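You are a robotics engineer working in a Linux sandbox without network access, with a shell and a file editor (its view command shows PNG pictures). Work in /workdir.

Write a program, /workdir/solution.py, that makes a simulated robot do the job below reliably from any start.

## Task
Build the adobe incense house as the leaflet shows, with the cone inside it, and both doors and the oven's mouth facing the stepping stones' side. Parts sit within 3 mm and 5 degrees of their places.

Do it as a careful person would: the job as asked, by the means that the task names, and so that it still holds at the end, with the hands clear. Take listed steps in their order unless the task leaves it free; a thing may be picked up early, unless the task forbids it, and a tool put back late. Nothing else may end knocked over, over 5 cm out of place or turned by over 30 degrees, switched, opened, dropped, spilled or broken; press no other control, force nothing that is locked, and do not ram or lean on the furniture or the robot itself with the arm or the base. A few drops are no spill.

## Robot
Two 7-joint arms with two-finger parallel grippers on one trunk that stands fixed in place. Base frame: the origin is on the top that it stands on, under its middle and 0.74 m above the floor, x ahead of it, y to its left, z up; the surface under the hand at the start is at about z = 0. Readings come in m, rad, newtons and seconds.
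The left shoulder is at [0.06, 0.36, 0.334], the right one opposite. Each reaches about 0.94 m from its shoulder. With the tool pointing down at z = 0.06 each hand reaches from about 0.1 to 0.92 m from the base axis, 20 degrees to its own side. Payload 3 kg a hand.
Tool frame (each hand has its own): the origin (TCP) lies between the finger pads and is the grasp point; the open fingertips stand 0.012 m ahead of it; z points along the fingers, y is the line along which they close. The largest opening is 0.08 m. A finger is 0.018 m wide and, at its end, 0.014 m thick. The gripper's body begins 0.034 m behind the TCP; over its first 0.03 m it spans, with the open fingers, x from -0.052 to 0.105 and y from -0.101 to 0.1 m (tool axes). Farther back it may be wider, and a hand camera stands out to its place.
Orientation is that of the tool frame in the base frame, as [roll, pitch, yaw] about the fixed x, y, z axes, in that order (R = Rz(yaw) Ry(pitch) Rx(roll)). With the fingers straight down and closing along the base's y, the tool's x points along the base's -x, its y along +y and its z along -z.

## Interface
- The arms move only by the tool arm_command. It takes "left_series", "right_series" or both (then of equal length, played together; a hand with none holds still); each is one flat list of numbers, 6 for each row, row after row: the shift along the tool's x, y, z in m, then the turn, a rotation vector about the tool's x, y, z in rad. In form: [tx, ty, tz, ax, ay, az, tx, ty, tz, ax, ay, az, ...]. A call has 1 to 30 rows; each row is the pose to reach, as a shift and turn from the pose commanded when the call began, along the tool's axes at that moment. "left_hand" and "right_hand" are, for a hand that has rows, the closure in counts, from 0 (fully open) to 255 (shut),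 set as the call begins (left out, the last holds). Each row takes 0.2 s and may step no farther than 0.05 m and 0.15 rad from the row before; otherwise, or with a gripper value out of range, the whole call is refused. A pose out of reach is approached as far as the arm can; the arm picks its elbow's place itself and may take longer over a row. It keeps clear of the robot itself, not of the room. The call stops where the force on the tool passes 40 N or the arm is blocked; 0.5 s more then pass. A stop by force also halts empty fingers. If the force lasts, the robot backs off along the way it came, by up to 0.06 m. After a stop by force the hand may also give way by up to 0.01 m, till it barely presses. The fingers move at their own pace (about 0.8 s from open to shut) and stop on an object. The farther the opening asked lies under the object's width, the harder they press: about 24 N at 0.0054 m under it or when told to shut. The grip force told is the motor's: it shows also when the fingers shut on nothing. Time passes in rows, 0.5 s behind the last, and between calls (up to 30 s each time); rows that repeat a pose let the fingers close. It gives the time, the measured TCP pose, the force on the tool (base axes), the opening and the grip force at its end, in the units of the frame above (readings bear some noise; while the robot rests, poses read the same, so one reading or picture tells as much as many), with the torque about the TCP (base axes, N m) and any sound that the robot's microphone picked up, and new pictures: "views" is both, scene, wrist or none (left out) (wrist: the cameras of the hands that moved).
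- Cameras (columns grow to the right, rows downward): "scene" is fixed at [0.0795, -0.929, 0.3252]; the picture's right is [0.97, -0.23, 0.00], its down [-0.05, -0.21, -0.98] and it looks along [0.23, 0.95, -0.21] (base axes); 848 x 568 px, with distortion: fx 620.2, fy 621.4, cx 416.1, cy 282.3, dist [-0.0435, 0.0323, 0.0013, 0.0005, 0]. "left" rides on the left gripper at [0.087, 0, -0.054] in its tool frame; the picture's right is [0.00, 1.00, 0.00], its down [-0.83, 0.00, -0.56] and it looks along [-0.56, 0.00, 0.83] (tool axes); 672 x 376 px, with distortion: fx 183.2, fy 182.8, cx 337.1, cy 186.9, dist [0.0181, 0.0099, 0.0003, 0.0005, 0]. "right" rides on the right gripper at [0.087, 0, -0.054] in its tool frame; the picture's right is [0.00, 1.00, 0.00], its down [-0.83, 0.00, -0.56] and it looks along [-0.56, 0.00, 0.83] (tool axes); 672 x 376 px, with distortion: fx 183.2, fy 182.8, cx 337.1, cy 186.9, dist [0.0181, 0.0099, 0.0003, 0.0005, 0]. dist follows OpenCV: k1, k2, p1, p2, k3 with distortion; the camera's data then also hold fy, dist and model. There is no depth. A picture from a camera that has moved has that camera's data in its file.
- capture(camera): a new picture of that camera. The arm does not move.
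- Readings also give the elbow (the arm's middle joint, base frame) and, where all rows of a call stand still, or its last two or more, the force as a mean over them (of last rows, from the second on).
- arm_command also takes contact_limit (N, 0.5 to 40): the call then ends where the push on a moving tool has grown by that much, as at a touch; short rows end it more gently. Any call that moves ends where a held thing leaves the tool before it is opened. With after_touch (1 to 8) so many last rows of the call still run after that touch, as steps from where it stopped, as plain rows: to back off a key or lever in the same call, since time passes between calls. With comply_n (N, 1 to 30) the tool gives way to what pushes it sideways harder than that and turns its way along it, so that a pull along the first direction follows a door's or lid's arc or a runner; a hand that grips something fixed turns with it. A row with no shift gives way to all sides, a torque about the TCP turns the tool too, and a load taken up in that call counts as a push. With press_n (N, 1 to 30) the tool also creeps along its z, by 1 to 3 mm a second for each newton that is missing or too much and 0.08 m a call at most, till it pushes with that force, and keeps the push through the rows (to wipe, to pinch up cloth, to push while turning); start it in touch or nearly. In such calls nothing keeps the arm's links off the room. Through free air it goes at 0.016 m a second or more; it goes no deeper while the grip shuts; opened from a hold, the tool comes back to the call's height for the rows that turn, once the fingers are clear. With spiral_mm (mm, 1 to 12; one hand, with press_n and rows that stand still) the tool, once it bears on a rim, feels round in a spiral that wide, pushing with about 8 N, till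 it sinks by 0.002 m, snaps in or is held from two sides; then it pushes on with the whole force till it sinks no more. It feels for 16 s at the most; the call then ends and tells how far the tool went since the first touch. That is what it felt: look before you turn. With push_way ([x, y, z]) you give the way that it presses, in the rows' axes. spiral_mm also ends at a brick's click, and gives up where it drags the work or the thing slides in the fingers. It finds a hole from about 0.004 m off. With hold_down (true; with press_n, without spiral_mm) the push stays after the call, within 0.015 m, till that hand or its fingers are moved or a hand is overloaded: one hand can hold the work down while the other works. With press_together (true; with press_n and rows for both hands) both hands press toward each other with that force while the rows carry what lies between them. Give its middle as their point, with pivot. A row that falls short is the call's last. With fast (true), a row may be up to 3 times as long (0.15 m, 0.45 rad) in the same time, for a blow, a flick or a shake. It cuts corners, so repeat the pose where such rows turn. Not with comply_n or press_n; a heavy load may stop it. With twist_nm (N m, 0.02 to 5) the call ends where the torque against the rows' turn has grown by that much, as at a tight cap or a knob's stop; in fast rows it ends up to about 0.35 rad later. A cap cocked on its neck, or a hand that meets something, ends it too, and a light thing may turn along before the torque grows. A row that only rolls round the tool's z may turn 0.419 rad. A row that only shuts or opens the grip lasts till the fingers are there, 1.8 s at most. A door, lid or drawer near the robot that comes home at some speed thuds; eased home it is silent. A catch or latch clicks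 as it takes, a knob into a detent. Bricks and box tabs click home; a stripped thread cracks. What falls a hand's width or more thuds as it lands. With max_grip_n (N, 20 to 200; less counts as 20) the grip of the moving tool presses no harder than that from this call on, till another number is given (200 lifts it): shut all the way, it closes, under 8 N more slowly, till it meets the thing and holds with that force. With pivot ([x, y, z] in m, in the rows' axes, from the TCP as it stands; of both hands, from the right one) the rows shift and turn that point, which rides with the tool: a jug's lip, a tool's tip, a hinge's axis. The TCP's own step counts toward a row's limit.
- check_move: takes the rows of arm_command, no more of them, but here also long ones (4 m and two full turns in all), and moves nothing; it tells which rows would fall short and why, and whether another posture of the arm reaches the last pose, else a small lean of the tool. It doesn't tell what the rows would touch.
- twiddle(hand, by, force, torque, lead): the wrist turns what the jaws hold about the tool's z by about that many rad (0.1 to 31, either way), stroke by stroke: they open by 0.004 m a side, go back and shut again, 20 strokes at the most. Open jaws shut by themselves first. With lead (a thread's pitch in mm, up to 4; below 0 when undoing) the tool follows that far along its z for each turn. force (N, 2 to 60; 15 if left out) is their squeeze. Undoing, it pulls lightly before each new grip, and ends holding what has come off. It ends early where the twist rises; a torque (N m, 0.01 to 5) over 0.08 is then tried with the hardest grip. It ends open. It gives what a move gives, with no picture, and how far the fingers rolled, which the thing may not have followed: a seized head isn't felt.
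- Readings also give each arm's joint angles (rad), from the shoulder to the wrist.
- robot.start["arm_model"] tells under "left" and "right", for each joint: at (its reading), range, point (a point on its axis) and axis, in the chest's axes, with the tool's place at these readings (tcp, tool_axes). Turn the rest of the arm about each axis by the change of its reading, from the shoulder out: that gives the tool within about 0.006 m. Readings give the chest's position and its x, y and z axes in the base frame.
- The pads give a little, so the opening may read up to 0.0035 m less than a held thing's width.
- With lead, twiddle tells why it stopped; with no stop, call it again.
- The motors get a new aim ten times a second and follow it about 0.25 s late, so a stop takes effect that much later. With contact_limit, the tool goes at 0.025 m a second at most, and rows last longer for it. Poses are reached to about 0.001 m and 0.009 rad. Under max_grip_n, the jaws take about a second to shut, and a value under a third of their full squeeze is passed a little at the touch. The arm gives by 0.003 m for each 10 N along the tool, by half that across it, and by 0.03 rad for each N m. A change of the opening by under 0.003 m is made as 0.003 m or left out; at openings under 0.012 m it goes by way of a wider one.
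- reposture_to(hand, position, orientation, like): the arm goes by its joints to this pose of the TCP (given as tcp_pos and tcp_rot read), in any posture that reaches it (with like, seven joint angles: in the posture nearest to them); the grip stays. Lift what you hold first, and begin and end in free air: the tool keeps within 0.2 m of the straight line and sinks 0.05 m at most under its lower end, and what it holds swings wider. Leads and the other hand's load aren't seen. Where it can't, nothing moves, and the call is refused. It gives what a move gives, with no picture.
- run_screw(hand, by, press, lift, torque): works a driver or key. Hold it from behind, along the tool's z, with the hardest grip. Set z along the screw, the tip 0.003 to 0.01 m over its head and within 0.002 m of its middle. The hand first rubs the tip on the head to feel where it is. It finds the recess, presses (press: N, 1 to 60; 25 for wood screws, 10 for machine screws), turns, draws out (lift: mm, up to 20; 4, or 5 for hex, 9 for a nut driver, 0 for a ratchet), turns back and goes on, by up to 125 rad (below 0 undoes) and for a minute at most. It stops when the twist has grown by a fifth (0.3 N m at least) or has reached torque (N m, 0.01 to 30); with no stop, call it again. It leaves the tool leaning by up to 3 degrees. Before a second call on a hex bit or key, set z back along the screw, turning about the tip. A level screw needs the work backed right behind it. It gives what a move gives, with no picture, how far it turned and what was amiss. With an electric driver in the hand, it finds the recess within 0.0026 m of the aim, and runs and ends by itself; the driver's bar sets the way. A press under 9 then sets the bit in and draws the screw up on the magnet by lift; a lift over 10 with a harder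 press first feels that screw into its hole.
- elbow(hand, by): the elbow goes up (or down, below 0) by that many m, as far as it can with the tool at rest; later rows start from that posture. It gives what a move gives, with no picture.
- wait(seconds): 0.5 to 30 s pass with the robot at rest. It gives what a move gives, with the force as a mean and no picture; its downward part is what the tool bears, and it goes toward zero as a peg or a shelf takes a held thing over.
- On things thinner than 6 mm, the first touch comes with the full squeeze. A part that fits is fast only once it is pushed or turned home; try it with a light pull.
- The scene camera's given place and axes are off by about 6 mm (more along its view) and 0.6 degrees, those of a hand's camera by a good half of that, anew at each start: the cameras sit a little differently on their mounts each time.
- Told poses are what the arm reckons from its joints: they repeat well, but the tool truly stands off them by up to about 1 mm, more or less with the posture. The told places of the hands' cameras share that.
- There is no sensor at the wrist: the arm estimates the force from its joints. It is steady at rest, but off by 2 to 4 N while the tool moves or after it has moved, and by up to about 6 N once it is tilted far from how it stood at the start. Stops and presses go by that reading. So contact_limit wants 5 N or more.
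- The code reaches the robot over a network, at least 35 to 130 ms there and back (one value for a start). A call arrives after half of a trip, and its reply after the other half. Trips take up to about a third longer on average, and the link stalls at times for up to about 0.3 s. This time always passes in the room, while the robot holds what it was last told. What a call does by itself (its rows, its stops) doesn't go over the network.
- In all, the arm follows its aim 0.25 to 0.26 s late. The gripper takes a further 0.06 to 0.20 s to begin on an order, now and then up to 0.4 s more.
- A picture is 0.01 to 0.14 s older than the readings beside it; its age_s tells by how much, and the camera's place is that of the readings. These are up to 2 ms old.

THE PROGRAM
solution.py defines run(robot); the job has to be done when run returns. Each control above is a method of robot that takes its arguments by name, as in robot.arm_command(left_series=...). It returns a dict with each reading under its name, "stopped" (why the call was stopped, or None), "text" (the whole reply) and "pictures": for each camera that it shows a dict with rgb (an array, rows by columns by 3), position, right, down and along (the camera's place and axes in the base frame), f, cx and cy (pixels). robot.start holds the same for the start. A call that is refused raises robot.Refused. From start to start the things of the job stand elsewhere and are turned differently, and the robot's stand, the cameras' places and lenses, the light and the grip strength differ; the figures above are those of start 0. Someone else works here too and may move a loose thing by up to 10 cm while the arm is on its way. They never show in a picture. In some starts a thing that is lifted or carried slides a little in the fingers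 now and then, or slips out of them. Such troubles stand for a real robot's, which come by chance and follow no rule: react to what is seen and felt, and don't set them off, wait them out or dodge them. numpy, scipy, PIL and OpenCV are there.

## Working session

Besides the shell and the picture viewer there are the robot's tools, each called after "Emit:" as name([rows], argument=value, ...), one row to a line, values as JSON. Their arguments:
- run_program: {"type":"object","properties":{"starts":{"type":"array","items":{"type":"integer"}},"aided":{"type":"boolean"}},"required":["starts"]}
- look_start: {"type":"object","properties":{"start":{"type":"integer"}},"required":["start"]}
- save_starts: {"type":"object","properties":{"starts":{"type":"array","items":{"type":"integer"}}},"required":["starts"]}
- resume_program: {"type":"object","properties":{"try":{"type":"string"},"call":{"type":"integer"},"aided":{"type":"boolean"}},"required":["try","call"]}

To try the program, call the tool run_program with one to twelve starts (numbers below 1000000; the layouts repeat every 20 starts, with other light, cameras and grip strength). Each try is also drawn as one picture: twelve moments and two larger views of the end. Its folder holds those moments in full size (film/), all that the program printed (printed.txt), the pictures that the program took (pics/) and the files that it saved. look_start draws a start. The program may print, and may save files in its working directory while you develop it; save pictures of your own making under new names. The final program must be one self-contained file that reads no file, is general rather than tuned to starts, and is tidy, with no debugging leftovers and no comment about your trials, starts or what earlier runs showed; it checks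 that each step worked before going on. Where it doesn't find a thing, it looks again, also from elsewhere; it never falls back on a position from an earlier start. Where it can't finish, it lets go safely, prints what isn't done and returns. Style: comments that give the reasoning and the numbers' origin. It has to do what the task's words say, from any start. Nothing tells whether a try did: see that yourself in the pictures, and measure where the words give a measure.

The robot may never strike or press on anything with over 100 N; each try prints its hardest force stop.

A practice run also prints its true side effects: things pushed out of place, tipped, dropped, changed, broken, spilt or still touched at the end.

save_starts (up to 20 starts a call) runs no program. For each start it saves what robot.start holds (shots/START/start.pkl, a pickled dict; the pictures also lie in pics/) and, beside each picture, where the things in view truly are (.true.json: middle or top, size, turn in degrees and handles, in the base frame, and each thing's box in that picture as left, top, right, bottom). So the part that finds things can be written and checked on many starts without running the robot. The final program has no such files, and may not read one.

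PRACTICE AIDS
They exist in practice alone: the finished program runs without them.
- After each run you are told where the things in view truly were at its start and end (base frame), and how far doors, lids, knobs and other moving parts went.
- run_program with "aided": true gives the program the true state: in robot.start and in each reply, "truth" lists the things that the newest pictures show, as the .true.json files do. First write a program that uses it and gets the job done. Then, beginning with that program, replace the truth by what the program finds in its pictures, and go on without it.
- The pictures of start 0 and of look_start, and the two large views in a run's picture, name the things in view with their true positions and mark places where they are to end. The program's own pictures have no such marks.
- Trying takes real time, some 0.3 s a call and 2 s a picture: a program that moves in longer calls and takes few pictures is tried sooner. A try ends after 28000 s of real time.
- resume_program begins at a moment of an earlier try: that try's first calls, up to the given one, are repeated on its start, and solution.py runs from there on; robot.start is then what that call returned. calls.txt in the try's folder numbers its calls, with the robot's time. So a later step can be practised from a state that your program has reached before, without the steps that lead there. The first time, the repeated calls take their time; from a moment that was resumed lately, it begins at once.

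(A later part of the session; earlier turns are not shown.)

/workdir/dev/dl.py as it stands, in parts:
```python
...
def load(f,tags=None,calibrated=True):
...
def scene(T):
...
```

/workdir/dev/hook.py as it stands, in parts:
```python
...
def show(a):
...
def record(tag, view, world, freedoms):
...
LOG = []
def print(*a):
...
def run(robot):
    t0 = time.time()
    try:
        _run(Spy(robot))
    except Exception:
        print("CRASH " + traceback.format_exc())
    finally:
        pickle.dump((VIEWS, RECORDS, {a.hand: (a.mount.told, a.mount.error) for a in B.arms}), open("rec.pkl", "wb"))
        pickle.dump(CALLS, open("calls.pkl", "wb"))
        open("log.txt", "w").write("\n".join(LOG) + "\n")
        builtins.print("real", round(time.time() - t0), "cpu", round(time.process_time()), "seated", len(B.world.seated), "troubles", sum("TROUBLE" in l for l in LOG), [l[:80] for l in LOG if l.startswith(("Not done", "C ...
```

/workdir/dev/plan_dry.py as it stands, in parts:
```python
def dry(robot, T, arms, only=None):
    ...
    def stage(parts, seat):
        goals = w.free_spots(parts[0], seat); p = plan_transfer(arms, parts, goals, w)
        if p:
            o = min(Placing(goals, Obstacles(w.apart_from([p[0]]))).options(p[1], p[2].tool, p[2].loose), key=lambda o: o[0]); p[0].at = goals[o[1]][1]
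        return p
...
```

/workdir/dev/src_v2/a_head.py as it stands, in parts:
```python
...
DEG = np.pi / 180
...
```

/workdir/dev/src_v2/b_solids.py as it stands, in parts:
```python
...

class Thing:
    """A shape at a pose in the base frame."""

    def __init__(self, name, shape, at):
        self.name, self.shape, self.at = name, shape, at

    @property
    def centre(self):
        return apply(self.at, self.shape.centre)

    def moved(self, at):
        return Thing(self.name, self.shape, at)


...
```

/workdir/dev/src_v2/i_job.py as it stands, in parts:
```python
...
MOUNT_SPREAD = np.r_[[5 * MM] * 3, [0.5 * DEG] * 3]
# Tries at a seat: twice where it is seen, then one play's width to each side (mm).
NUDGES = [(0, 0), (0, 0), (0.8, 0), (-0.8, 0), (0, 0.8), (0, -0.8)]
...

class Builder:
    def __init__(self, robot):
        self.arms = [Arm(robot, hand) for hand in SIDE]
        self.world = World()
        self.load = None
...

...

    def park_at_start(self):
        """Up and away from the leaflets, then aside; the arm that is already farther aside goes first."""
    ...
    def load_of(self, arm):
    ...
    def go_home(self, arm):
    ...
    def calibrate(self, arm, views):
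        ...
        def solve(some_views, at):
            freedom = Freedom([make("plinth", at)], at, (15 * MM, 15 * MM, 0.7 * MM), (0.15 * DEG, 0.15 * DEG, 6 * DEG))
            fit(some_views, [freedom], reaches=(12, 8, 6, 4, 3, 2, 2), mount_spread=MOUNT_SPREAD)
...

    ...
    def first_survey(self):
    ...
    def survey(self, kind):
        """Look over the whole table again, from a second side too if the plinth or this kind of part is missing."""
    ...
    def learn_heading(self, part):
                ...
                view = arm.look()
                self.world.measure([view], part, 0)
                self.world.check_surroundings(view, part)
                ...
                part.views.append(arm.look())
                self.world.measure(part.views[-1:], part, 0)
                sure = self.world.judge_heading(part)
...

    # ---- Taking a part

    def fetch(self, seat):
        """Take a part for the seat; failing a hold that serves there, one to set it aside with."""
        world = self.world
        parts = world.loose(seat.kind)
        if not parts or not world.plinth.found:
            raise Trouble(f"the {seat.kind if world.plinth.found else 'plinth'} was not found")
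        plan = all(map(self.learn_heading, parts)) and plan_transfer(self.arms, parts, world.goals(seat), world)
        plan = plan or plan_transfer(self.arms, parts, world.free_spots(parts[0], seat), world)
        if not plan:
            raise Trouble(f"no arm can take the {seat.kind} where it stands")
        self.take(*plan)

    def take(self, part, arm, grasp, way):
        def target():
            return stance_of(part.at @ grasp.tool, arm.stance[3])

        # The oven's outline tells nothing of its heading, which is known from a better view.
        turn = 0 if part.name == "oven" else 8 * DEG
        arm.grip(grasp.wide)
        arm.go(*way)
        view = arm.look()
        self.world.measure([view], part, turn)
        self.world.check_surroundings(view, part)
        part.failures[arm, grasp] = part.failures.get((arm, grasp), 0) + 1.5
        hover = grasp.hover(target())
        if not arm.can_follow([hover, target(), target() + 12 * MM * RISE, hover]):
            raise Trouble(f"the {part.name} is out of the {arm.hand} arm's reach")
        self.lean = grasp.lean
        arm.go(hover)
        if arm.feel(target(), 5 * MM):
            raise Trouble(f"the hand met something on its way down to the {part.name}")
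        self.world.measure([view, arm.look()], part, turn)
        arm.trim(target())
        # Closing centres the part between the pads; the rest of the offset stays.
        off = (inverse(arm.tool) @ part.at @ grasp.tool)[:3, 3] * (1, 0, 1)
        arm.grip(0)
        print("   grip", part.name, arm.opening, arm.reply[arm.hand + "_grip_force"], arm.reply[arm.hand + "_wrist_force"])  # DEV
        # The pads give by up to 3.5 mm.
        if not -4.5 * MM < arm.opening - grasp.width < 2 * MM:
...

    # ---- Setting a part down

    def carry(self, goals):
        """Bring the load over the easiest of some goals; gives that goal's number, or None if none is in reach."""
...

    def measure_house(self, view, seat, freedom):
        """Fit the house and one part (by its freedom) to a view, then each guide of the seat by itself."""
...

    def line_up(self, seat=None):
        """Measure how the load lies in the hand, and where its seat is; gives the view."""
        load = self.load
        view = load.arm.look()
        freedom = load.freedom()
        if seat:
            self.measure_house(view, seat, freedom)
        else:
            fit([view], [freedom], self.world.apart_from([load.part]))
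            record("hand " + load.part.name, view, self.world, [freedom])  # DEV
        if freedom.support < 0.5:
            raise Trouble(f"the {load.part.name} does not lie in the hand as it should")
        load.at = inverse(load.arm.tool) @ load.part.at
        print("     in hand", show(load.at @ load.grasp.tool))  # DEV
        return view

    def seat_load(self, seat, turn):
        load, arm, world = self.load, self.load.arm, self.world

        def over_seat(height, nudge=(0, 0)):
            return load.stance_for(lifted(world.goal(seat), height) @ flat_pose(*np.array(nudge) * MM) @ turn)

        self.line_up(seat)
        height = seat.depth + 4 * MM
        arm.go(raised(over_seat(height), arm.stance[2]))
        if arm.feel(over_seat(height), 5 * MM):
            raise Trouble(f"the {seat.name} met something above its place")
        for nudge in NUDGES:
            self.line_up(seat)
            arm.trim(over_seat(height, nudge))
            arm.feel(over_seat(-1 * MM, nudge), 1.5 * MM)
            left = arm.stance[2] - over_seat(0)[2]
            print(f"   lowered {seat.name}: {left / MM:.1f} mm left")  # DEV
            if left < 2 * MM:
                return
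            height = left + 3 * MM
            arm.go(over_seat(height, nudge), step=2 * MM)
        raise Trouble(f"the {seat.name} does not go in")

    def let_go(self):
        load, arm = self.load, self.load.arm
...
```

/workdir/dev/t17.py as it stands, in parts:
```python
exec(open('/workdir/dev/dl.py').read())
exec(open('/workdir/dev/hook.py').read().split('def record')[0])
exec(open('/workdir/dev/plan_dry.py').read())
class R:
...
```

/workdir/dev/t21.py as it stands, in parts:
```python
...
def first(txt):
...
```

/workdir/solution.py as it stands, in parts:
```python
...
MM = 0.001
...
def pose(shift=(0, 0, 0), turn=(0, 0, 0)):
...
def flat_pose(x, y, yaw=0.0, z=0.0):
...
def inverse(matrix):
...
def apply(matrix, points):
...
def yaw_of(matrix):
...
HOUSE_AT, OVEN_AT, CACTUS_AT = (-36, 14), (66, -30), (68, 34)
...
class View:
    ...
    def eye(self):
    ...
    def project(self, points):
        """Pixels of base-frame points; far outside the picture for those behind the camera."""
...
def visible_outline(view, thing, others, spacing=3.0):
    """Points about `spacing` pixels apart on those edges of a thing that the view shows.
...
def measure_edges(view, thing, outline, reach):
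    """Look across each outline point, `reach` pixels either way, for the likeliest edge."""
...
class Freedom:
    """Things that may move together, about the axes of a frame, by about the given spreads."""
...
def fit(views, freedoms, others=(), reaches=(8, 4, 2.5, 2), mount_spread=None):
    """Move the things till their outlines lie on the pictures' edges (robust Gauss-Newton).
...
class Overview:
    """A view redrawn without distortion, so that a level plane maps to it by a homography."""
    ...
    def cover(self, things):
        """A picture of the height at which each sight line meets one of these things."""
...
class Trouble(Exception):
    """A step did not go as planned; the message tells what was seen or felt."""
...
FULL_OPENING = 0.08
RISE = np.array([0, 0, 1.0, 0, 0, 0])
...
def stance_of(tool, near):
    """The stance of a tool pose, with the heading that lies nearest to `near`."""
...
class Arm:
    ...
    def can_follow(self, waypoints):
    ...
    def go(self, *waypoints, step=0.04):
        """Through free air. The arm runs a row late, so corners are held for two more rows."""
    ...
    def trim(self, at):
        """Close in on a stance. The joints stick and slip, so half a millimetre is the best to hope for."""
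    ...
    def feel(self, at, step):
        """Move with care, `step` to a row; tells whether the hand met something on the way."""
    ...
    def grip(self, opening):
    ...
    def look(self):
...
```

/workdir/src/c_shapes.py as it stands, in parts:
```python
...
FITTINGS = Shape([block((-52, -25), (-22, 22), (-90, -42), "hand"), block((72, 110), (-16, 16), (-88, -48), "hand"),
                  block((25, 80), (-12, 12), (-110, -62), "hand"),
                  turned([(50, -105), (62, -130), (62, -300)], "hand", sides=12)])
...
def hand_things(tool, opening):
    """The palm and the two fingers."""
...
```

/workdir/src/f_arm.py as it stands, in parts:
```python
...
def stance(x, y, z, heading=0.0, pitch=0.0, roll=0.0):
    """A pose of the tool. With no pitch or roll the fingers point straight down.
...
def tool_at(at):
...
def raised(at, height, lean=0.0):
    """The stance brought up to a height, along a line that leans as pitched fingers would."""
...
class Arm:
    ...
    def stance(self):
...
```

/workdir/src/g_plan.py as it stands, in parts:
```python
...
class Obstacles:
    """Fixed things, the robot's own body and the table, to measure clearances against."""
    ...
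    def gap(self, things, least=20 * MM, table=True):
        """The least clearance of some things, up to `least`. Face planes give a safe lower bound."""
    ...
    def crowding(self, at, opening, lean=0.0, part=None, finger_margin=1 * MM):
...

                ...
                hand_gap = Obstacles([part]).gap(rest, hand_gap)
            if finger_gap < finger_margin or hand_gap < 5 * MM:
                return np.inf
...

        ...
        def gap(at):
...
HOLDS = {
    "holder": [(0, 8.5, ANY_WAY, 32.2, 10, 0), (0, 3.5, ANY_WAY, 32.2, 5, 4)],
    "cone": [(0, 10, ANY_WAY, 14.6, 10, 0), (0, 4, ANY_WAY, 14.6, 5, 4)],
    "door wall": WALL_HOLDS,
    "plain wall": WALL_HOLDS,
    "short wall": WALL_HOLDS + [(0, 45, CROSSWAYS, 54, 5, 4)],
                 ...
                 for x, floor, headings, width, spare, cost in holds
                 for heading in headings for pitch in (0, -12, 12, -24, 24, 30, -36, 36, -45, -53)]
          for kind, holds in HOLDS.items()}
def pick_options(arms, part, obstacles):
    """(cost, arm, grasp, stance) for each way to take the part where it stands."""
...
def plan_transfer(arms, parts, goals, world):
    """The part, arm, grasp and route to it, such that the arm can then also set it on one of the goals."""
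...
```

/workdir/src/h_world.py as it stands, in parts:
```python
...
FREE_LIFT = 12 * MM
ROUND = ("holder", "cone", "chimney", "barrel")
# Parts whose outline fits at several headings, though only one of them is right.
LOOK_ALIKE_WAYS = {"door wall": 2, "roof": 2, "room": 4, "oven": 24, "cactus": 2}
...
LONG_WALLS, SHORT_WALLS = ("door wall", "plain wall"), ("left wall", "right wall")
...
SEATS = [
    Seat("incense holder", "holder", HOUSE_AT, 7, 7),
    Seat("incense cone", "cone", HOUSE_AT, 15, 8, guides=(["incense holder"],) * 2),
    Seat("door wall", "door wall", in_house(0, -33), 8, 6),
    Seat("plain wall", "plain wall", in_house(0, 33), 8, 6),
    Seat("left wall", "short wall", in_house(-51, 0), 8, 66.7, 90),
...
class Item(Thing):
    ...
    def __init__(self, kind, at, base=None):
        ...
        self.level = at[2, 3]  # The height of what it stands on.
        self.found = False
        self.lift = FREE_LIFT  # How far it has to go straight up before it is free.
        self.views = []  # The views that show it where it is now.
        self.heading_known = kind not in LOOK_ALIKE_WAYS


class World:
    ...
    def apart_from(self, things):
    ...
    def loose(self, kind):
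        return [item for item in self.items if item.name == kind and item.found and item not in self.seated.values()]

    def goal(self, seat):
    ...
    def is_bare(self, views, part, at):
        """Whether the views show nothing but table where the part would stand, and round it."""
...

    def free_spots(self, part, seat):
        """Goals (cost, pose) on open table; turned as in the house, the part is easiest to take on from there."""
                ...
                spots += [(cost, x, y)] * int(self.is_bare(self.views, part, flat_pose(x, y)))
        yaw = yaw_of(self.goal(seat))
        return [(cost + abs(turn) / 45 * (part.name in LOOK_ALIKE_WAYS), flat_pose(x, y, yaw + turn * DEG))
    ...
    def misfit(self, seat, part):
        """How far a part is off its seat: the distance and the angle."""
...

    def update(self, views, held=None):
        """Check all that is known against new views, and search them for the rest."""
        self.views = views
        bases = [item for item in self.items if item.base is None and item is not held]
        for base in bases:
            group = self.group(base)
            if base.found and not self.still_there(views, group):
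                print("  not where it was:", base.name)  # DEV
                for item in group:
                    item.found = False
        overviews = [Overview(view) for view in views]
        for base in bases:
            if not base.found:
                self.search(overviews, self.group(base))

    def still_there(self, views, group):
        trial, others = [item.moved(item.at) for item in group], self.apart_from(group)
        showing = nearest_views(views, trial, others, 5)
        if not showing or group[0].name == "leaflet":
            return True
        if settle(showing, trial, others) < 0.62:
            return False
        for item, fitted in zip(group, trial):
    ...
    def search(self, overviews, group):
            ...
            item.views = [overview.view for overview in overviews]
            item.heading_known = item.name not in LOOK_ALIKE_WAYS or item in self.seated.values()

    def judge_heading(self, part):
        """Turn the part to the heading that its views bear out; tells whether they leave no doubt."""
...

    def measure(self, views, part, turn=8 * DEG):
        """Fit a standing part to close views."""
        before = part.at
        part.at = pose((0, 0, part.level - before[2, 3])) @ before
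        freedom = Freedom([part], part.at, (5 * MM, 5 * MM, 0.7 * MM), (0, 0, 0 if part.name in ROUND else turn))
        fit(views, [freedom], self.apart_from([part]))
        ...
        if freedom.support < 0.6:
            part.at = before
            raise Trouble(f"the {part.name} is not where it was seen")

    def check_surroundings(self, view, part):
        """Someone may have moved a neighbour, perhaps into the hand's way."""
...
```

View /workdir/start0/pics/000_scene.png

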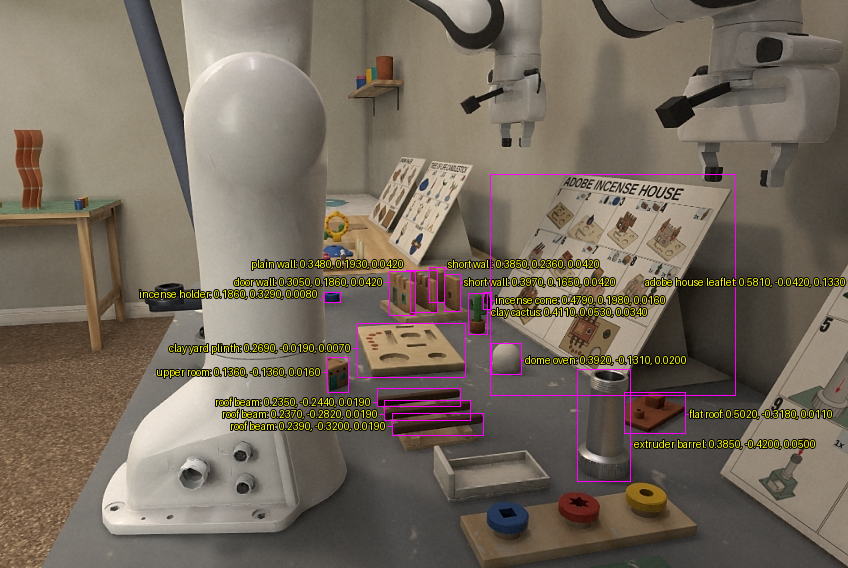

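```bash
cd /workdir && export OMP_NUM_THREADS=1 OPENBLAS_NUM_THREADS=1; cat > dev/t35.py <<'E'
exec(open('/workdir/dev/dl.py').read())
LAY=pickle.load(open('dev/layouts.pkl','rb')); S=scene(LAY[0]); cone=[t for t in S if t.name=='cone'][0]; O=[t for t in S if t is not cone and np.linalg.norm(t.centre-cone.centre)<0.4]
def best(O,hs,ps,backs):
    ob=Obstacles(O); res=[]
    for h in hs:
      for p in ps:
        for back in backs:
            at=stance(0.479-back*np.cos(h*DEG),0.198-back*np.sin(h*DEG),0.0245,h*DEG,p*DEG); worst=1
            for rise in (0,0.03,0.085):
                tool=tool_at(raised(at,at[2]+rise,p*DEG*(abs(p)>20))); worst=min(worst,ob.gap(hand_things(tool,0.025)[:1]+[Thing('h',FITTINGS,tool)]))
            res.append((round(float(worst)*1000,1),h,p,back))
    return sorted(res)[::-1][:4]
print(best(O,range(160,210,5),range(-30,-5,3),(-0.005,0,0.005)))
for t in O:
    if t.name in('short wall','cactus'): print(t.name,t.centre*1000,best([u for u in O if u is not t],range(0,360,15),(0,-12,12,-24,24,30,-36,-45,-53),(0,)))
E
python3 dev/t35.py
```

```text
[(6.4, 185, -18, 0), (6.0, 185, -12, -0.005), (5.6, 185, -15, -0.005), (4.9, 180, -18, 0)]
short wall [ 385.0  236.0   42.3] [(10.4, 90, -45, 0), (10.0, 75, -45, 0), (7.4, 90, -53, 0), (7.4, 75, -53, 0)]
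short wall [ 397.0  165.0   42.3] [(5.6, 180, -24, 0), (0.1, 180, -12, 0), (-1.0, 315, 24, 0), (-1.0, 195, -36, 0)]
cactus [ 411.0   53.0   34.3] [(0.1, 180, -12, 0), (-1.2, 180, -24, 0), (-3.2, 345, 0, 0), (-3.3, 195, -24, 0)]
```

```bash
cd /workdir && python3 - <<'E'
def sub(f, a, b, n=1):
    s=open(f).read(); assert s.count(a)>=1, (f,a); assert n!=1 or s.count(a)==1,(f,a,s.count(a)); open(f,'w').write(s.replace(a,b))
def cut(f, a, b, new):
    s=open(f).read(); i=s.index(a); j=s.index(b,i) if b else len(s); open(f,'w').write(s[:i]+new+s[j:])
sub('src/g_plan.py','(0, -12, 12, -24, 24, 30, -36, 36, -45, -53)','(0, -12, 12, -18, 18, -24, 24, 30, -36, 36, -45, -53)')
sub('src/g_plan.py','hand_gap < 5 * MM','hand_gap < 4 * MM')
sub('src/b_solids.py','''

class Thing:''','''
    def contains(self, points):
        return np.any([(points @ piece.planes[:, :3].T + piece.planes[:, 3]).max(1) < 0 for piece in self.pieces], axis=0)


class Thing:''')
f='src/h_world.py'
sub(f,'''        self.found = False
''','''        self.found = False
        self.in_doubt = False  # It may have left its base.
''')
sub(f,'''        return [item for item in self.items if item.name == kind and item.found and item not in self.seated.values()]
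''','''        """The parts of a kind that are yet to be placed; one that sits badly in the house comes before all others."""
        parts = [item for item in self.items if item.name == kind and item.found and item not in self.seated.values()]
        return [part for part in parts if part.base is self.plinth] or parts
''')
sub(f,'def free_spots(self, part, seat):','def free_spots(self, part):')
sub(f,'yaw = yaw_of(self.goal(seat))','yaw = yaw_of(self.plinth.at)')
cut(f,'    def update(self','    def still_there','''    def update(self, views, held=None):
        """Check all that is known against new views, and search them for the rest."""
        self.views = views
        overviews = [Overview(view) for view in views]
        groups = [self.group(item) for item in self.items if item.base is None and item is not held]
        for group in groups:
            if group[0].found and not self.still_there(views, group):
                print("  not where it was:", group[0].name)  # DEV
                for item in group:
                    item.found = False
        for group in groups:
            if not group[0].found:
                self.search(overviews, group)
        for item in self.items:
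            if item.in_doubt and item.found and item.base and not self.still_there(views, [item]):
                print("  has left its base:", item.name)  # DEV
                item.found, item.base = False, None
                self.search(overviews, [item])
            item.in_doubt = False
        self.seated = {name: part for name, part in self.seated.items() if part.base is self.plinth}

''')
sub(f,'''            item.heading_known = item.name not in LOOK_ALIKE_WAYS or item in self.seated.values()
''','''            item.heading_known = item.name not in LOOK_ALIKE_WAYS or item in self.seated.values()
        base.level, base.lift = 0.0, FREE_LIFT
''')
sub(f,'''            part.at = before
            raise''','''            part.at, part.in_doubt = before, True
            raise''')
sub(f,'''    def measure(self, views, part, turn=8 * DEG):
        """Fit a standing part to close views."""''','''    def measure(self, views, part, with_heading=True):
        """Fit a standing part to close views."""''')
sub(f,'(0, 0, 0 if part.name in ROUND else turn))','(0, 0, 8 * DEG * with_heading))')
sub(f,'''# Parts whose outline fits at several''','''# Seen from where the hand holds them, the outlines of these tell nothing of their heading.
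SEEM_ROUND = ROUND + ("oven", "cactus")
# Parts whose outline fits at several''')
sub(f,'''    def check_surroundings(''','''    def measure_house(self, view, without=None):
        """Fit the plinth and all on it to a view, and make sure that each large part is still there."""
        house = [item for item in self.group(self.plinth) if item is not without]
        whole = Freedom(house, self.plinth.at, (3 * MM, 3 * MM, 1 * MM), np.array([0.3, 0.3, 2]) * DEG)
        before = [item.at for item in house]
        fit([view], [whole], self.apart_from(house))
        record("house", view, self, [whole])  # DEV
        if whole.support < 0.6:
            for item, at in zip(house, before):
                item.at = at
            raise Trouble("the plinth is not where it was seen")
        for part in house[1:]:
            outline = visible_outline(view, part, self.apart_from([part]))
            # Chance edges bear out up to half of an outline; a true one has over 80 %.
            if len(outline[0]) > 100 and np.mean(measure_edges(view, part, outline, 2.5)[2] > 0) < 0.6:
                part.in_doubt = True
                raise Trouble(f"the {part.name} is no longer in its place")

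    def measure_guides(self, view, seat):
        guides = [self.seated[name] for name in sorted({name for names in seat.guides for name in names})]
        if guides:
            freedoms = [Freedom([guide], guide.at, (0.4 * MM, 0.4 * MM, 0), (0, 0, 0.4 * DEG)) for guide in guides]
            fit([view], freedoms, self.apart_from(guides), (2.5, 2))
            record("guides", None, self, freedoms)  # DEV

    def wall_spread(self, view):
        """How far out the top of each long wall leans from the house's middle."""
        walls = [self.seated[name] for name in LONG_WALLS]
        trials = [wall.moved(wall.at) for wall in walls]
        freedoms = [Freedom([trial], trial.at @ pose((0, 0, 6 * MM)), (0, 0, 0), (3 * DEG, 0, 0)) for trial in trials]
        fit([view], freedoms, self.apart_from(walls))
        tops = [apply(inverse(self.plinth.at) @ trial.at, (0, 0, 66 * MM)) for trial in trials]
        return np.abs(np.array(tops)[:, 1] - HOUSE_AT[1] * MM)

    def check_surroundings(''')
f='src/i_job.py'
cut(f,'# Tries at a seat','class Builder','''# Tries at a seat: twice where it is seen, then a play's width aside (mm along and across the hand's heading).
NUDGES = [(0, 0), (0, 0), (-0.8, 0), (0.8, 0), (0, 0.8), (0, -0.8), (-1.6, 0), (1.6, 0)]


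def lifted(matrix, height):
    return pose((0, 0, height)) @ matrix


class Load:
    """A part in a hand.

    Its pose there is known best from where it stood. The hand's camera cannot tell distance
    to better than a millimetre, so its pictures serve only to follow a change."""

    def __init__(self, part, arm, grasp, at, view, others):
        self.part, self.arm, self.grasp = part, arm, grasp
        self.origin = part.at, part.base
        self.at = self.seen = at  # In the tool's frame: where it is, and where pictures make it seem to be.
        self.trusted = True
        # It swivels about the middle of what the pads cover.
        pad = np.mgrid[-9:10, :1, -6:11].reshape(3, -1).T * MM
        covered = part.shape.contains(apply(inverse(at), pad + (0, grasp.width / 2 - 1.5 * MM, 0)))
        self.pinch = pose(pad[covered].mean(0) if covered.any() else (0, 0, 0))
        self.seen, support = self.fitted(view, others, 3 * MM)
        print("     held", f"{support:.2f}", show(self.seen @ inverse(self.at)))  # DEV
        if support < 0.5:
            raise Trouble(f"the {part.name} does not lie in the hand as it should")

    def stance_for(self, goal):
        return stance_of(goal @ inverse(self.at), self.arm.stance[3])

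    def fitted(self, view, others, play, drop=0.0, swivel=0.0):
        """The pose in the tool's frame that fits the view, from a start that much lower and turned, and its support."""
        frame = view.tool @ self.pinch @ pose((0, 0, drop), (0, swivel, 0))
        trial = self.part.moved(frame @ inverse(self.pinch) @ self.seen)
        freedom = Freedom([trial], frame, (play, 0.3 * MM, play), np.array([0.4, 6, 0.4]) * DEG)
        fit([view], [freedom], others)
        return inverse(view.tool) @ trial.at, freedom.support

    def track(self, view, others):
        """Follow the part if it has swivelled or slid; gives the change, in the tool's frame."""
        swivelled, _ = self.fitted(view, others, 0)
        slid, support = self.fitted(view, others, 3 * MM)
        for drop, swivel in itertools.product((0, 5 * MM, 10 * MM), (0, -15 * DEG, 15 * DEG)):
            if support < 0.8:
                slid, support = max((slid, support), self.fitted(view, others, 3 * MM, drop, swivel), key=lambda both: both[1])
        points = visible_outline(view, self.part.moved(view.tool @ slid), others)[0]
        if support < 0.5 or not len(points):
            self.trusted = False
            raise Trouble(f"the {self.part.name} does not lie in the hand as it should")
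        pixels = np.array([view.project(apply(view.tool @ at, points)) for at in (self.seen, swivelled, slid)])
        by_swivel, by_slide = np.sqrt((np.diff(pixels, axis=0) ** 2).sum(2).mean(1))
        # A change of background moves an outline by up to a pixel.
        seen = slid if by_slide > 1.3 else swivelled if by_swivel > 1 else self.seen
        change = seen @ inverse(self.seen)
        print(f"     track #{view.number} {len(points)} {support:.2f} px {by_swivel:.1f} {by_slide:.1f}", show(slid @ inverse(self.seen)), "" if seen is self.seen else "MOVED " + show(change))  # DEV
        self.at, self.seen = change @ self.at, seen
        self.part.at = view.tool @ self.at
        return change


''')
sub(f,'(15 * MM, 15 * MM, 0.7 * MM)','(15 * MM, 15 * MM, 0.15 * MM)')
sub(f,'self.world.measure([view], part, 0)','self.world.measure([view], part, False)')
sub(f,'self.world.measure(part.views[-1:], part, 0)','self.world.measure(part.views[-1:], part, False)')
cut(f,'    # ---- Taking a part','    # ---- Setting a part down','''    # ---- Taking a part

    def blockers(self, parts):
        """The loose parts without any one of which a hand could get at one of these, nearest first."""
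        world = self.world
        others = [other for kind in HOLDS for other in world.loose(kind) if other not in parts]
        pairs = [(np.linalg.norm(other.centre - part.centre), part, other) for part in parts for other in others]
        for distance, part, other in sorted(pairs, key=lambda pair: pair[0]):
            if distance < 0.2:
                options = [len(pick_options(self.arms, part, Obstacles(world.apart_from(gone)))) for gone in ([part], [part, other])]
                if options[1] > options[0]:
                    yield other

    def fetch(self, seat):
        """Take a part for the seat; failing a hold that serves there, take it, or what hems it in, to set it aside."""
        world = self.world
        parts = world.loose(seat.kind)
        if not parts or not world.plinth.found:
            raise Trouble(f"the {seat.kind if world.plinth.found else 'plinth'} was not found")
        plan = all(map(self.learn_heading, parts)) and plan_transfer(self.arms, parts, world.goals(seat), world)
        for choice in itertools.chain([parts], ([other] for other in self.blockers(parts))):
            plan = plan or plan_transfer(self.arms, choice, world.free_spots(choice[0]), world)
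            if plan:
                return self.take(*plan)
        raise Trouble(f"no arm can take the {seat.kind} where it stands")

    def take(self, part, arm, grasp, way):
        def target():
            return stance_of(part.at @ grasp.tool, arm.stance[3])

        world, with_heading = self.world, part.name not in SEEM_ROUND
        arm.grip(grasp.wide)
        arm.go(*way)
        view = arm.look()
        world.measure([view], part, with_heading)
        world.check_surroundings(view, part)
        hover, lift = grasp.hover(target()), target() + part.lift * RISE
        if not arm.can_follow([hover, target(), lift, grasp.hover(lift)]):
            raise Trouble(f"the {part.name} is out of the {arm.hand} arm's reach")
        self.lean = grasp.lean
        arm.go(hover)
        if arm.feel(target(), 5 * MM):
            raise Trouble(f"the hand met something on its way down to the {part.name}")
        world.measure([view, arm.look()], part, with_heading)
        arm.trim(target())
        # Closing centres the part between the pads; the rest of the offset stays. The shadow at a part's
        # foot makes it seem 0.3 mm farther from the camera than it is.
        off = (inverse(arm.tool) @ part.at @ grasp.tool)[:3, 3] * (1, 0, 1) + (0.3 * MM, 0, 0)
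        arm.grip(0)
        print("   grip", part.name, arm.opening, arm.reply[arm.hand + "_grip_force"], arm.reply[arm.hand + "_wrist_force"])  # DEV
        # The pads give by up to 3.5 mm.
        if not -4.5 * MM < arm.opening - grasp.width < 2 * MM:
            raise Trouble(f"the fingers closed to {arm.opening / MM:.1f} mm on the {part.name}")
        self.load = Load(part, arm, grasp, pose(off) @ inverse(grasp.tool), arm.look(), world.apart_from([part]))
        part.base, part.views = None, []
        arm.go(arm.stance + part.lift * RISE, step=4 * MM)
        arm.go(grasp.hover(arm.stance), step=20 * MM)
        self.lean = 0.0

''')
cut(f,'    def measure_house(self',None,'''    def line_up(self, seat=None):
        """Measure how the load lies in the hand, and where its seat is; gives the view and the load's change."""
        load, world = self.load, self.world
        view = load.arm.look()
        change = load.track(view, world.apart_from([load.part]))
        if seat:
            world.measure_house(view)
            # Lower down, the load may be pushing the guides aside.
            if load.part.at[2, 3] > world.goal(seat)[2, 3] + seat.depth:
                world.measure_guides(view, seat)
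        return view, change

    def bring_over(self, seat):
        """Carry the load over its seat; gives the turn with which it goes in, or None if it cannot be set in from this hold."""
        for _ in range(3):
            number = self.carry(self.world.goals(seat))
            if number is None:
                break
            if np.allclose(self.line_up(seat)[1], np.eye(4)):
                return seat.turns[number]
        return None

    def seat_load(self, seat, turn):
        """Lower the load into its seat, and where it catches on the rim, raise it and try a little aside."""
        load, arm, world = self.load, self.load.arm, self.world

        def over_seat(height):
            aside = apply(flat_pose(0, 0, arm.stance[3]), (*nudge, 0)) * MM + world.plinth.at[:3, 1] * give_way
            return load.stance_for(pose(aside + (0, 0, height)) @ world.goal(seat) @ turn)

        # A short wall goes down between the long ones, which topple if they are pushed 2 mm at the foot.
        # Higher up they only lean, so it stops twice to see that, and gives way.
        between_walls = seat.kind == "short wall"
        stops, nudges = ([30 * MM, 10 * MM], NUDGES[1:6]) if between_walls else ([], NUDGES[1:])
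        nudge, give_way, upright, caught = NUDGES[0], 0.0, None, False
        height = seat.depth + 4 * MM
        arm.go(raised(over_seat(height), arm.stance[2]))
        if arm.feel(over_seat(height), 5 * MM):
            raise Trouble(f"the {seat.name} met something above its place")
        while nudges or not caught:
            view, change = self.line_up(seat)
            if caught:
                # The rim has tipped up the side that caught on it, if the part has swivelled at all.
                side = np.sign(change[0, 2]) * (abs(change[0, 2]) > 1.5 * DEG)
                nudge = nudges.pop(np.argmin([rank - 4 * side * along for rank, (along, _) in enumerate(nudges)]))
            if between_walls:
                spread = world.wall_spread(view)
                upright = spread if upright is None else upright
                lean = spread - upright
                print("     lean", lean * 1000)  # DEV
                if lean.max() > 1 * MM:
                    give_way += (1, -1)[lean.argmax()] * (lean.max() * (height + 2 * MM) / (60 * MM) + 0.4 * MM)
            arm.trim(over_seat(height))
            aim = next((stop for stop in stops if stop < height - 5 * MM), -1.5 * MM)
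            arm.feel(over_seat(aim), 2.5 * MM if aim > 0 else 1 * MM)
            left = arm.stance[2] - over_seat(0)[2]
            print(f"   lowered {seat.name}: {left / MM:.1f} mm left", nudge, f"{give_way / MM:.1f}")  # DEV
            if left < 1.5 * MM:
                return
            caught = left > aim + 3 * MM
            height = left + 3 * MM if caught else aim
            if caught:
                arm.go(over_seat(height), step=2 * MM)
        load.trusted = False
        raise Trouble(f"the {seat.name} does not go in")

    def let_go(self, at, base, lift):
        """Open the fingers, which lets the part settle to the pose `at`, and rise."""
        load, arm, part = self.load, self.load.arm, self.load.part
        part.at, part.level, part.base, part.lift = at, at[2, 3], base, lift
        arm.grip(load.grasp.loose)
        self.load = None
        arm.go(arm.stance + 40 * MM * RISE, step=5 * MM)

    def set_aside(self):
        """Stand the load on open table, to be taken anew."""
        load, arm, part, world = self.load, self.load.arm, self.load.part, self.world
        goals = world.free_spots(part)
        number = self.carry(goals)
        if number is None:
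            raise Trouble(f"there is no free spot for the {part.name}")
        goal = goals[number][1]
        if not world.is_bare([self.line_up()[0]], part, goal):
            raise Trouble(f"something is on the spot meant for the {part.name}")
        arm.feel(load.stance_for(lifted(goal, 8 * MM)), 5 * MM)
        self.line_up()
        arm.feel(load.stance_for(lifted(goal, -2 * MM)), 1 * MM)
        if arm.stance[2] - load.stance_for(goal)[2] > 3 * MM:
            raise Trouble(f"the {part.name} met something above the table")
        held = arm.tool @ load.at
        self.let_go(flat_pose(*held[:2, 3], yaw_of(held)), None, FREE_LIFT)
        part.heading_known &= part.name != "oven"
        part.views = [arm.look()]
        world.measure(part.views, part, part.name not in SEEM_ROUND)
        self.go_home(arm)

    def check_seat(self, view, seat, part, strict):
        """Take the part as seated if the view shows it so; otherwise it stays loose, to be set in anew."""
        world = self.world
        world.measure_house(view, part)
        spin = 0 if part.name in SEEM_ROUND else 2
        freedom = Freedom([part], part.at @ pose(part.shape.centre), (2 * MM, 2 * MM, 0.3 * MM), np.array([1, 1, spin]) * DEG)
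        fit([view], [freedom], world.apart_from([part]))
        record("seated", view, world, [freedom])  # DEV
        distance, angle = world.misfit(seat, part)
        print(f"   seated {seat.name}: {distance / MM:.1f} mm {angle / DEG:.1f} deg", show(inverse(world.plinth.at @ seat.at) @ part.at))  # DEV
        if freedom.support < 0.5:
            part.in_doubt = True
            raise Trouble(f"the {seat.name} is not seen in its place")
        # The task allows 3 mm and 5 degrees; the first tries leave a margin for the measurement's error.
        if distance < (2.3 if strict else 3) * MM and angle < (3.5 if strict else 5) * DEG:
            world.seated[seat.name] = part
        else:
            print(f"The {seat.name} sits {distance / MM:.1f} mm and {angle / DEG:.0f} degrees off; setting it in anew.")

    # ---- The leaflet's steps

    def advance(self, seat, strict):
        """Take a part and set it in the seat, or else aside."""
        if not self.load:
            self.fetch(seat)
        load, arm, part = self.load, self.load.arm, self.load.part
        ready = part.name == seat.kind and part.heading_known and load.trusted
        turn = self.bring_over(seat) if ready else None
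        if turn is None:
            return self.set_aside()
        self.seat_load(seat, turn)
        held = arm.tool @ load.at
        self.let_go(flat_pose(*held[:2, 3], yaw_of(held), self.world.goal(seat)[2, 3]), self.world.plinth, seat.depth + 5 * MM)
        self.check_seat(arm.look(), seat, part, strict)
        self.go_home(arm)

    def withdraw(self, arm):
        """Back out of wherever the hand is and go home, with the load if it is still there."""
        load = self.load_of(arm)
        if load and arm.opening < load.grasp.width - 4.5 * MM:
            print(f"The {load.part.name} has slipped out of the fingers.")
            load.part.at, load.part.base = load.origin
            load.part.in_doubt, self.load, load = True, None, None
        if np.linalg.norm(arm.stance[:3] - arm.home[:3]) > 0.02:
            arm.setbacks.append(arm.stance)
            if not load and arm.reply[arm.hand + "_grip_force"] > 5:
                arm.grip(min(arm.opening + 8 * MM, FULL_OPENING))
            if arm.stance[2] < 0.17:
                low = arm.stance + FREE_LIFT * RISE
                arm.go(low, raised(low, max(0.11, low[2] + 0.02), self.lean), step=8 * MM)
            self.lean = 0.0
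            self.go_home(arm)

    def open_seats(self):
        return [seat for seat in SEATS if seat.name not in self.world.seated]

    def build(self):
        self.park_at_start()
        self.first_survey()
        tries, troubled = dict.fromkeys(SEATS, 0), False
        while self.open_seats() and tries[self.open_seats()[0]] < 7:
            tries[self.open_seats()[0]] += 1
            print("==", self.open_seats()[0].name, max(arm.reply["time_s"] for arm in self.arms))  # DEV
            try:
                if troubled:
                    for arm in self.arms:
                        self.withdraw(arm)
                    self.survey(self.open_seats()[0].kind)
                seat, troubled = self.open_seats()[0], False
                self.advance(seat, tries[seat] < 3)
            except Trouble as trouble:
                print(f"Looking again: {trouble}.")
                troubled = True

    def leave(self):
        """Put down what is still held, and take the hands away."""
        for _ in range(4):
            try:
                for arm in self.arms:
                    self.withdraw(arm)
                if self.load:
                    self.set_aside()
                return
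            except Trouble as trouble:
                print(f"While clearing away: {trouble}.")


def run(robot):
    builder = Builder(robot)
    try:
        builder.build()
    except Trouble as trouble:
        print(f"Giving up: {trouble}.")
    builder.leave()
    missing = [seat.name for seat in builder.open_seats()]
    print("Not done: " + ", ".join(missing) + "." if missing else "The house is built.")
''')
sub('dev/hook.py','sum("TROUBLE" in l for l in LOG)','[l[15:] for l in LOG if l.startswith("Looking again")][:6]')
sub('dev/plan_dry.py','free_spots(parts[0], seat)','free_spots(parts[0])')
E
python3 build.py; export OMP_NUM_THREADS=1 OPENBLAS_NUM_THREADS=1; python3 -m pyflakes solution.py 2>&1 | head; python3 dev/t17.py 0 | cut -c1-150; grep -h -B3 'seated' runs/015_start[147]/log.txt | grep house | sed 's/.*| //' | awk '{for(i=1;i<=NF;i++) if($i ~ /^\[/){print $(i-1), $(i-2), $1; break}}' | sort | head -8
```

```text
1993 lines
python3.13: No module named pyflakes
== 0
  plan holder right cost 9.8 [193.1 326.5 23.5 161.0 30.0 0.0] [291.5 14.3 30.5 163.0 30.0 0.0] 9 5 0.18
  plan cone left cost 8.3 [479.0 198.0 24.3 -180.0 -18.0 0.0] [284.2 16.5 39.3 -182.0 -18.0 0.0] 5 4 0.18
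  plan door wall right cost 0.1 [305.0 186.0 58.0 99.0 0.0 0.0] [251.3 17.6 57.0 88.0 0.0 0.0] 8 4 0.18
  plan plain wall right cost 0.1 [348.0 193.0 58.0 99.0 0.0 0.0] [317.2 15.3 57.0 88.0 0.0 0.0] 8 4 0.18
  plan short wall right cost 0.6 [397.0 165.0 58.0 99.0 0.0 0.0] [286.0 67.5 57.0 178.0 0.0 0.0] 8 4 0.18
  plan short wall right cost 1.6 [385.0 236.0 58.0 99.0 0.0 0.0] [282.5 -34.5 57.0 178.0 0.0 0.0] 8 4 0.18
  plan beam left cost 2.7 [283.9 -241.4 27.0 3.0 0.0 0.0] [334.1 40.8 67.0 -2.0 0.0 0.0] 8 4 0.18
  plan beam left cost 3.4 [285.9 -279.4 27.0 3.0 0.0 0.0] [332.3 -11.2 67.0 -2.0 0.0 0.0] 8 4 0.18
  plan beam left cost 4.9 [287.9 -317.4 27.0 3.0 0.0 0.0] [333.2 14.8 67.0 -2.0 0.0 0.0] 9 5 0.18
  NO DIRECT PLAN flat roof 0
  plan roof right cost 12.3 [502.0 -318.0 13.5 28.0 0.0 0.0] [200.0 180.0 13.5 88.0 0.0 0.0] 4 6 0.18
  plan roof right cost 1.4 [200.6 198.0 22.5 88.0 0.0 0.0] [284.9 34.5 86.5 88.0 0.0 0.0] 8 4 0.18
  plan room left cost 1.7 [136.0 -136.0 24.5 -55.0 0.0 0.0] [284.9 34.5 94.9 -182.0 0.0 0.0] 8 4 0.18
  plan chimney right cost 1.0 [131.0 103.0 19.0 112.0 0.0 0.0] [287.3 -10.6 89.4 103.0 0.0 0.0] 7 4 0.18
  plan oven left cost 4.4 [392.0 -131.0 23.8 -114.0 -18.0 0.0] [236.7 -83.9 30.8 -92.0 -18.0 0.0] 7 4 0.18
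  plan cactus right cost 1.7 [411.0 53.0 54.0 -30.0 0.0 0.0] [300.6 -88.1 61.0 88.0 0.0 0.0] 7 4 0.18
21 s
0.80 20 cone
0.80 40 beam
0.80 55 cactus
0.86 71 beam
0.88 105 roof
0.89 19 cone
0.89 19 cone
0.89 93 beam
```

```bash
cd /workdir; ls; wc -l src/*; ls dev runs | head -150; cat build.py
```

```text
build.py
dev
pics
runs
shots
solution.py
src
start0
tr.py
    52 src/a_head.py
   130 src/b_solids.py
   127 src/c_shapes.py
   285 src/d_view.py
   185 src/e_find.py
   183 src/f_arm.py
   246 src/g_plan.py
   258 src/h_world.py
   472 src/i_job.py
  1938 total
dev:
ba.py
cache.pkl
col.pkl
col.py
col2.py
dl.py
e1.py
e2.py
e3.py
e4.py
e5.py
err.py
hook.py
layouts.pkl
mkcache.py
pfit.pkl
plan_dry.py
pshapes.py
res.py
res2.py
rl.py
sfit.py
slide.py
sp.py
src_v1
src_v2
t1.py
t10.py
t11.py
t12.py
t13.py
t14.py
t15.py
t16.py
t17.py
t18.py
t19.py
t2.py
t20.py
t21.py
t22.py
t23.py
t24.py
t3.py
t30.py
t31.py
t32.py
t33.py
t34.py
t35.py
t4.py
t5.py
t6.py
t7.py
t8.py
t9.py
tl.py
vlib.py
x1.py
x2.py
x3.py
x4.py
x5.py
x6.py
xarm.py
xlib.py
xlib2.py

runs:
002_start3
003_start3
004_start0
005_start1
006_start1
007_start13
007_start14
007_start2
007_start7
008_start0
008_start10
008_start4
009_start21
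009_start23
009_start25
009_start26
009_start28
009_start29
009_start31
009_start32
009_start35
009_start36
009_start37
009_start38
010_start1
011_start0
011_start1
012_start0
012_start1
012_start2
012_start4
012_start5
012_start6
013_start5
014_start5
015_start1
015_start3
015_start4
015_start5
015_start7
015_start8
016_start5
017_start2
018_start2
019_start2
import glob,sys
src=''.join(open(f).read() for f in sorted(glob.glob('/workdir/src/*.py')))
if 'final' in sys.argv:
    src=''.join(l for l in src.splitlines(True) if not l.rstrip().endswith('# DEV'))
else:
    src+=open('/workdir/dev/hook.py').read()
    for f in sys.argv[1:]: src+=open(f).read()
compile(src,'solution.py','exec'); open('/workdir/solution.py','w').write(src); print(len(src.splitlines()),'lines')
```

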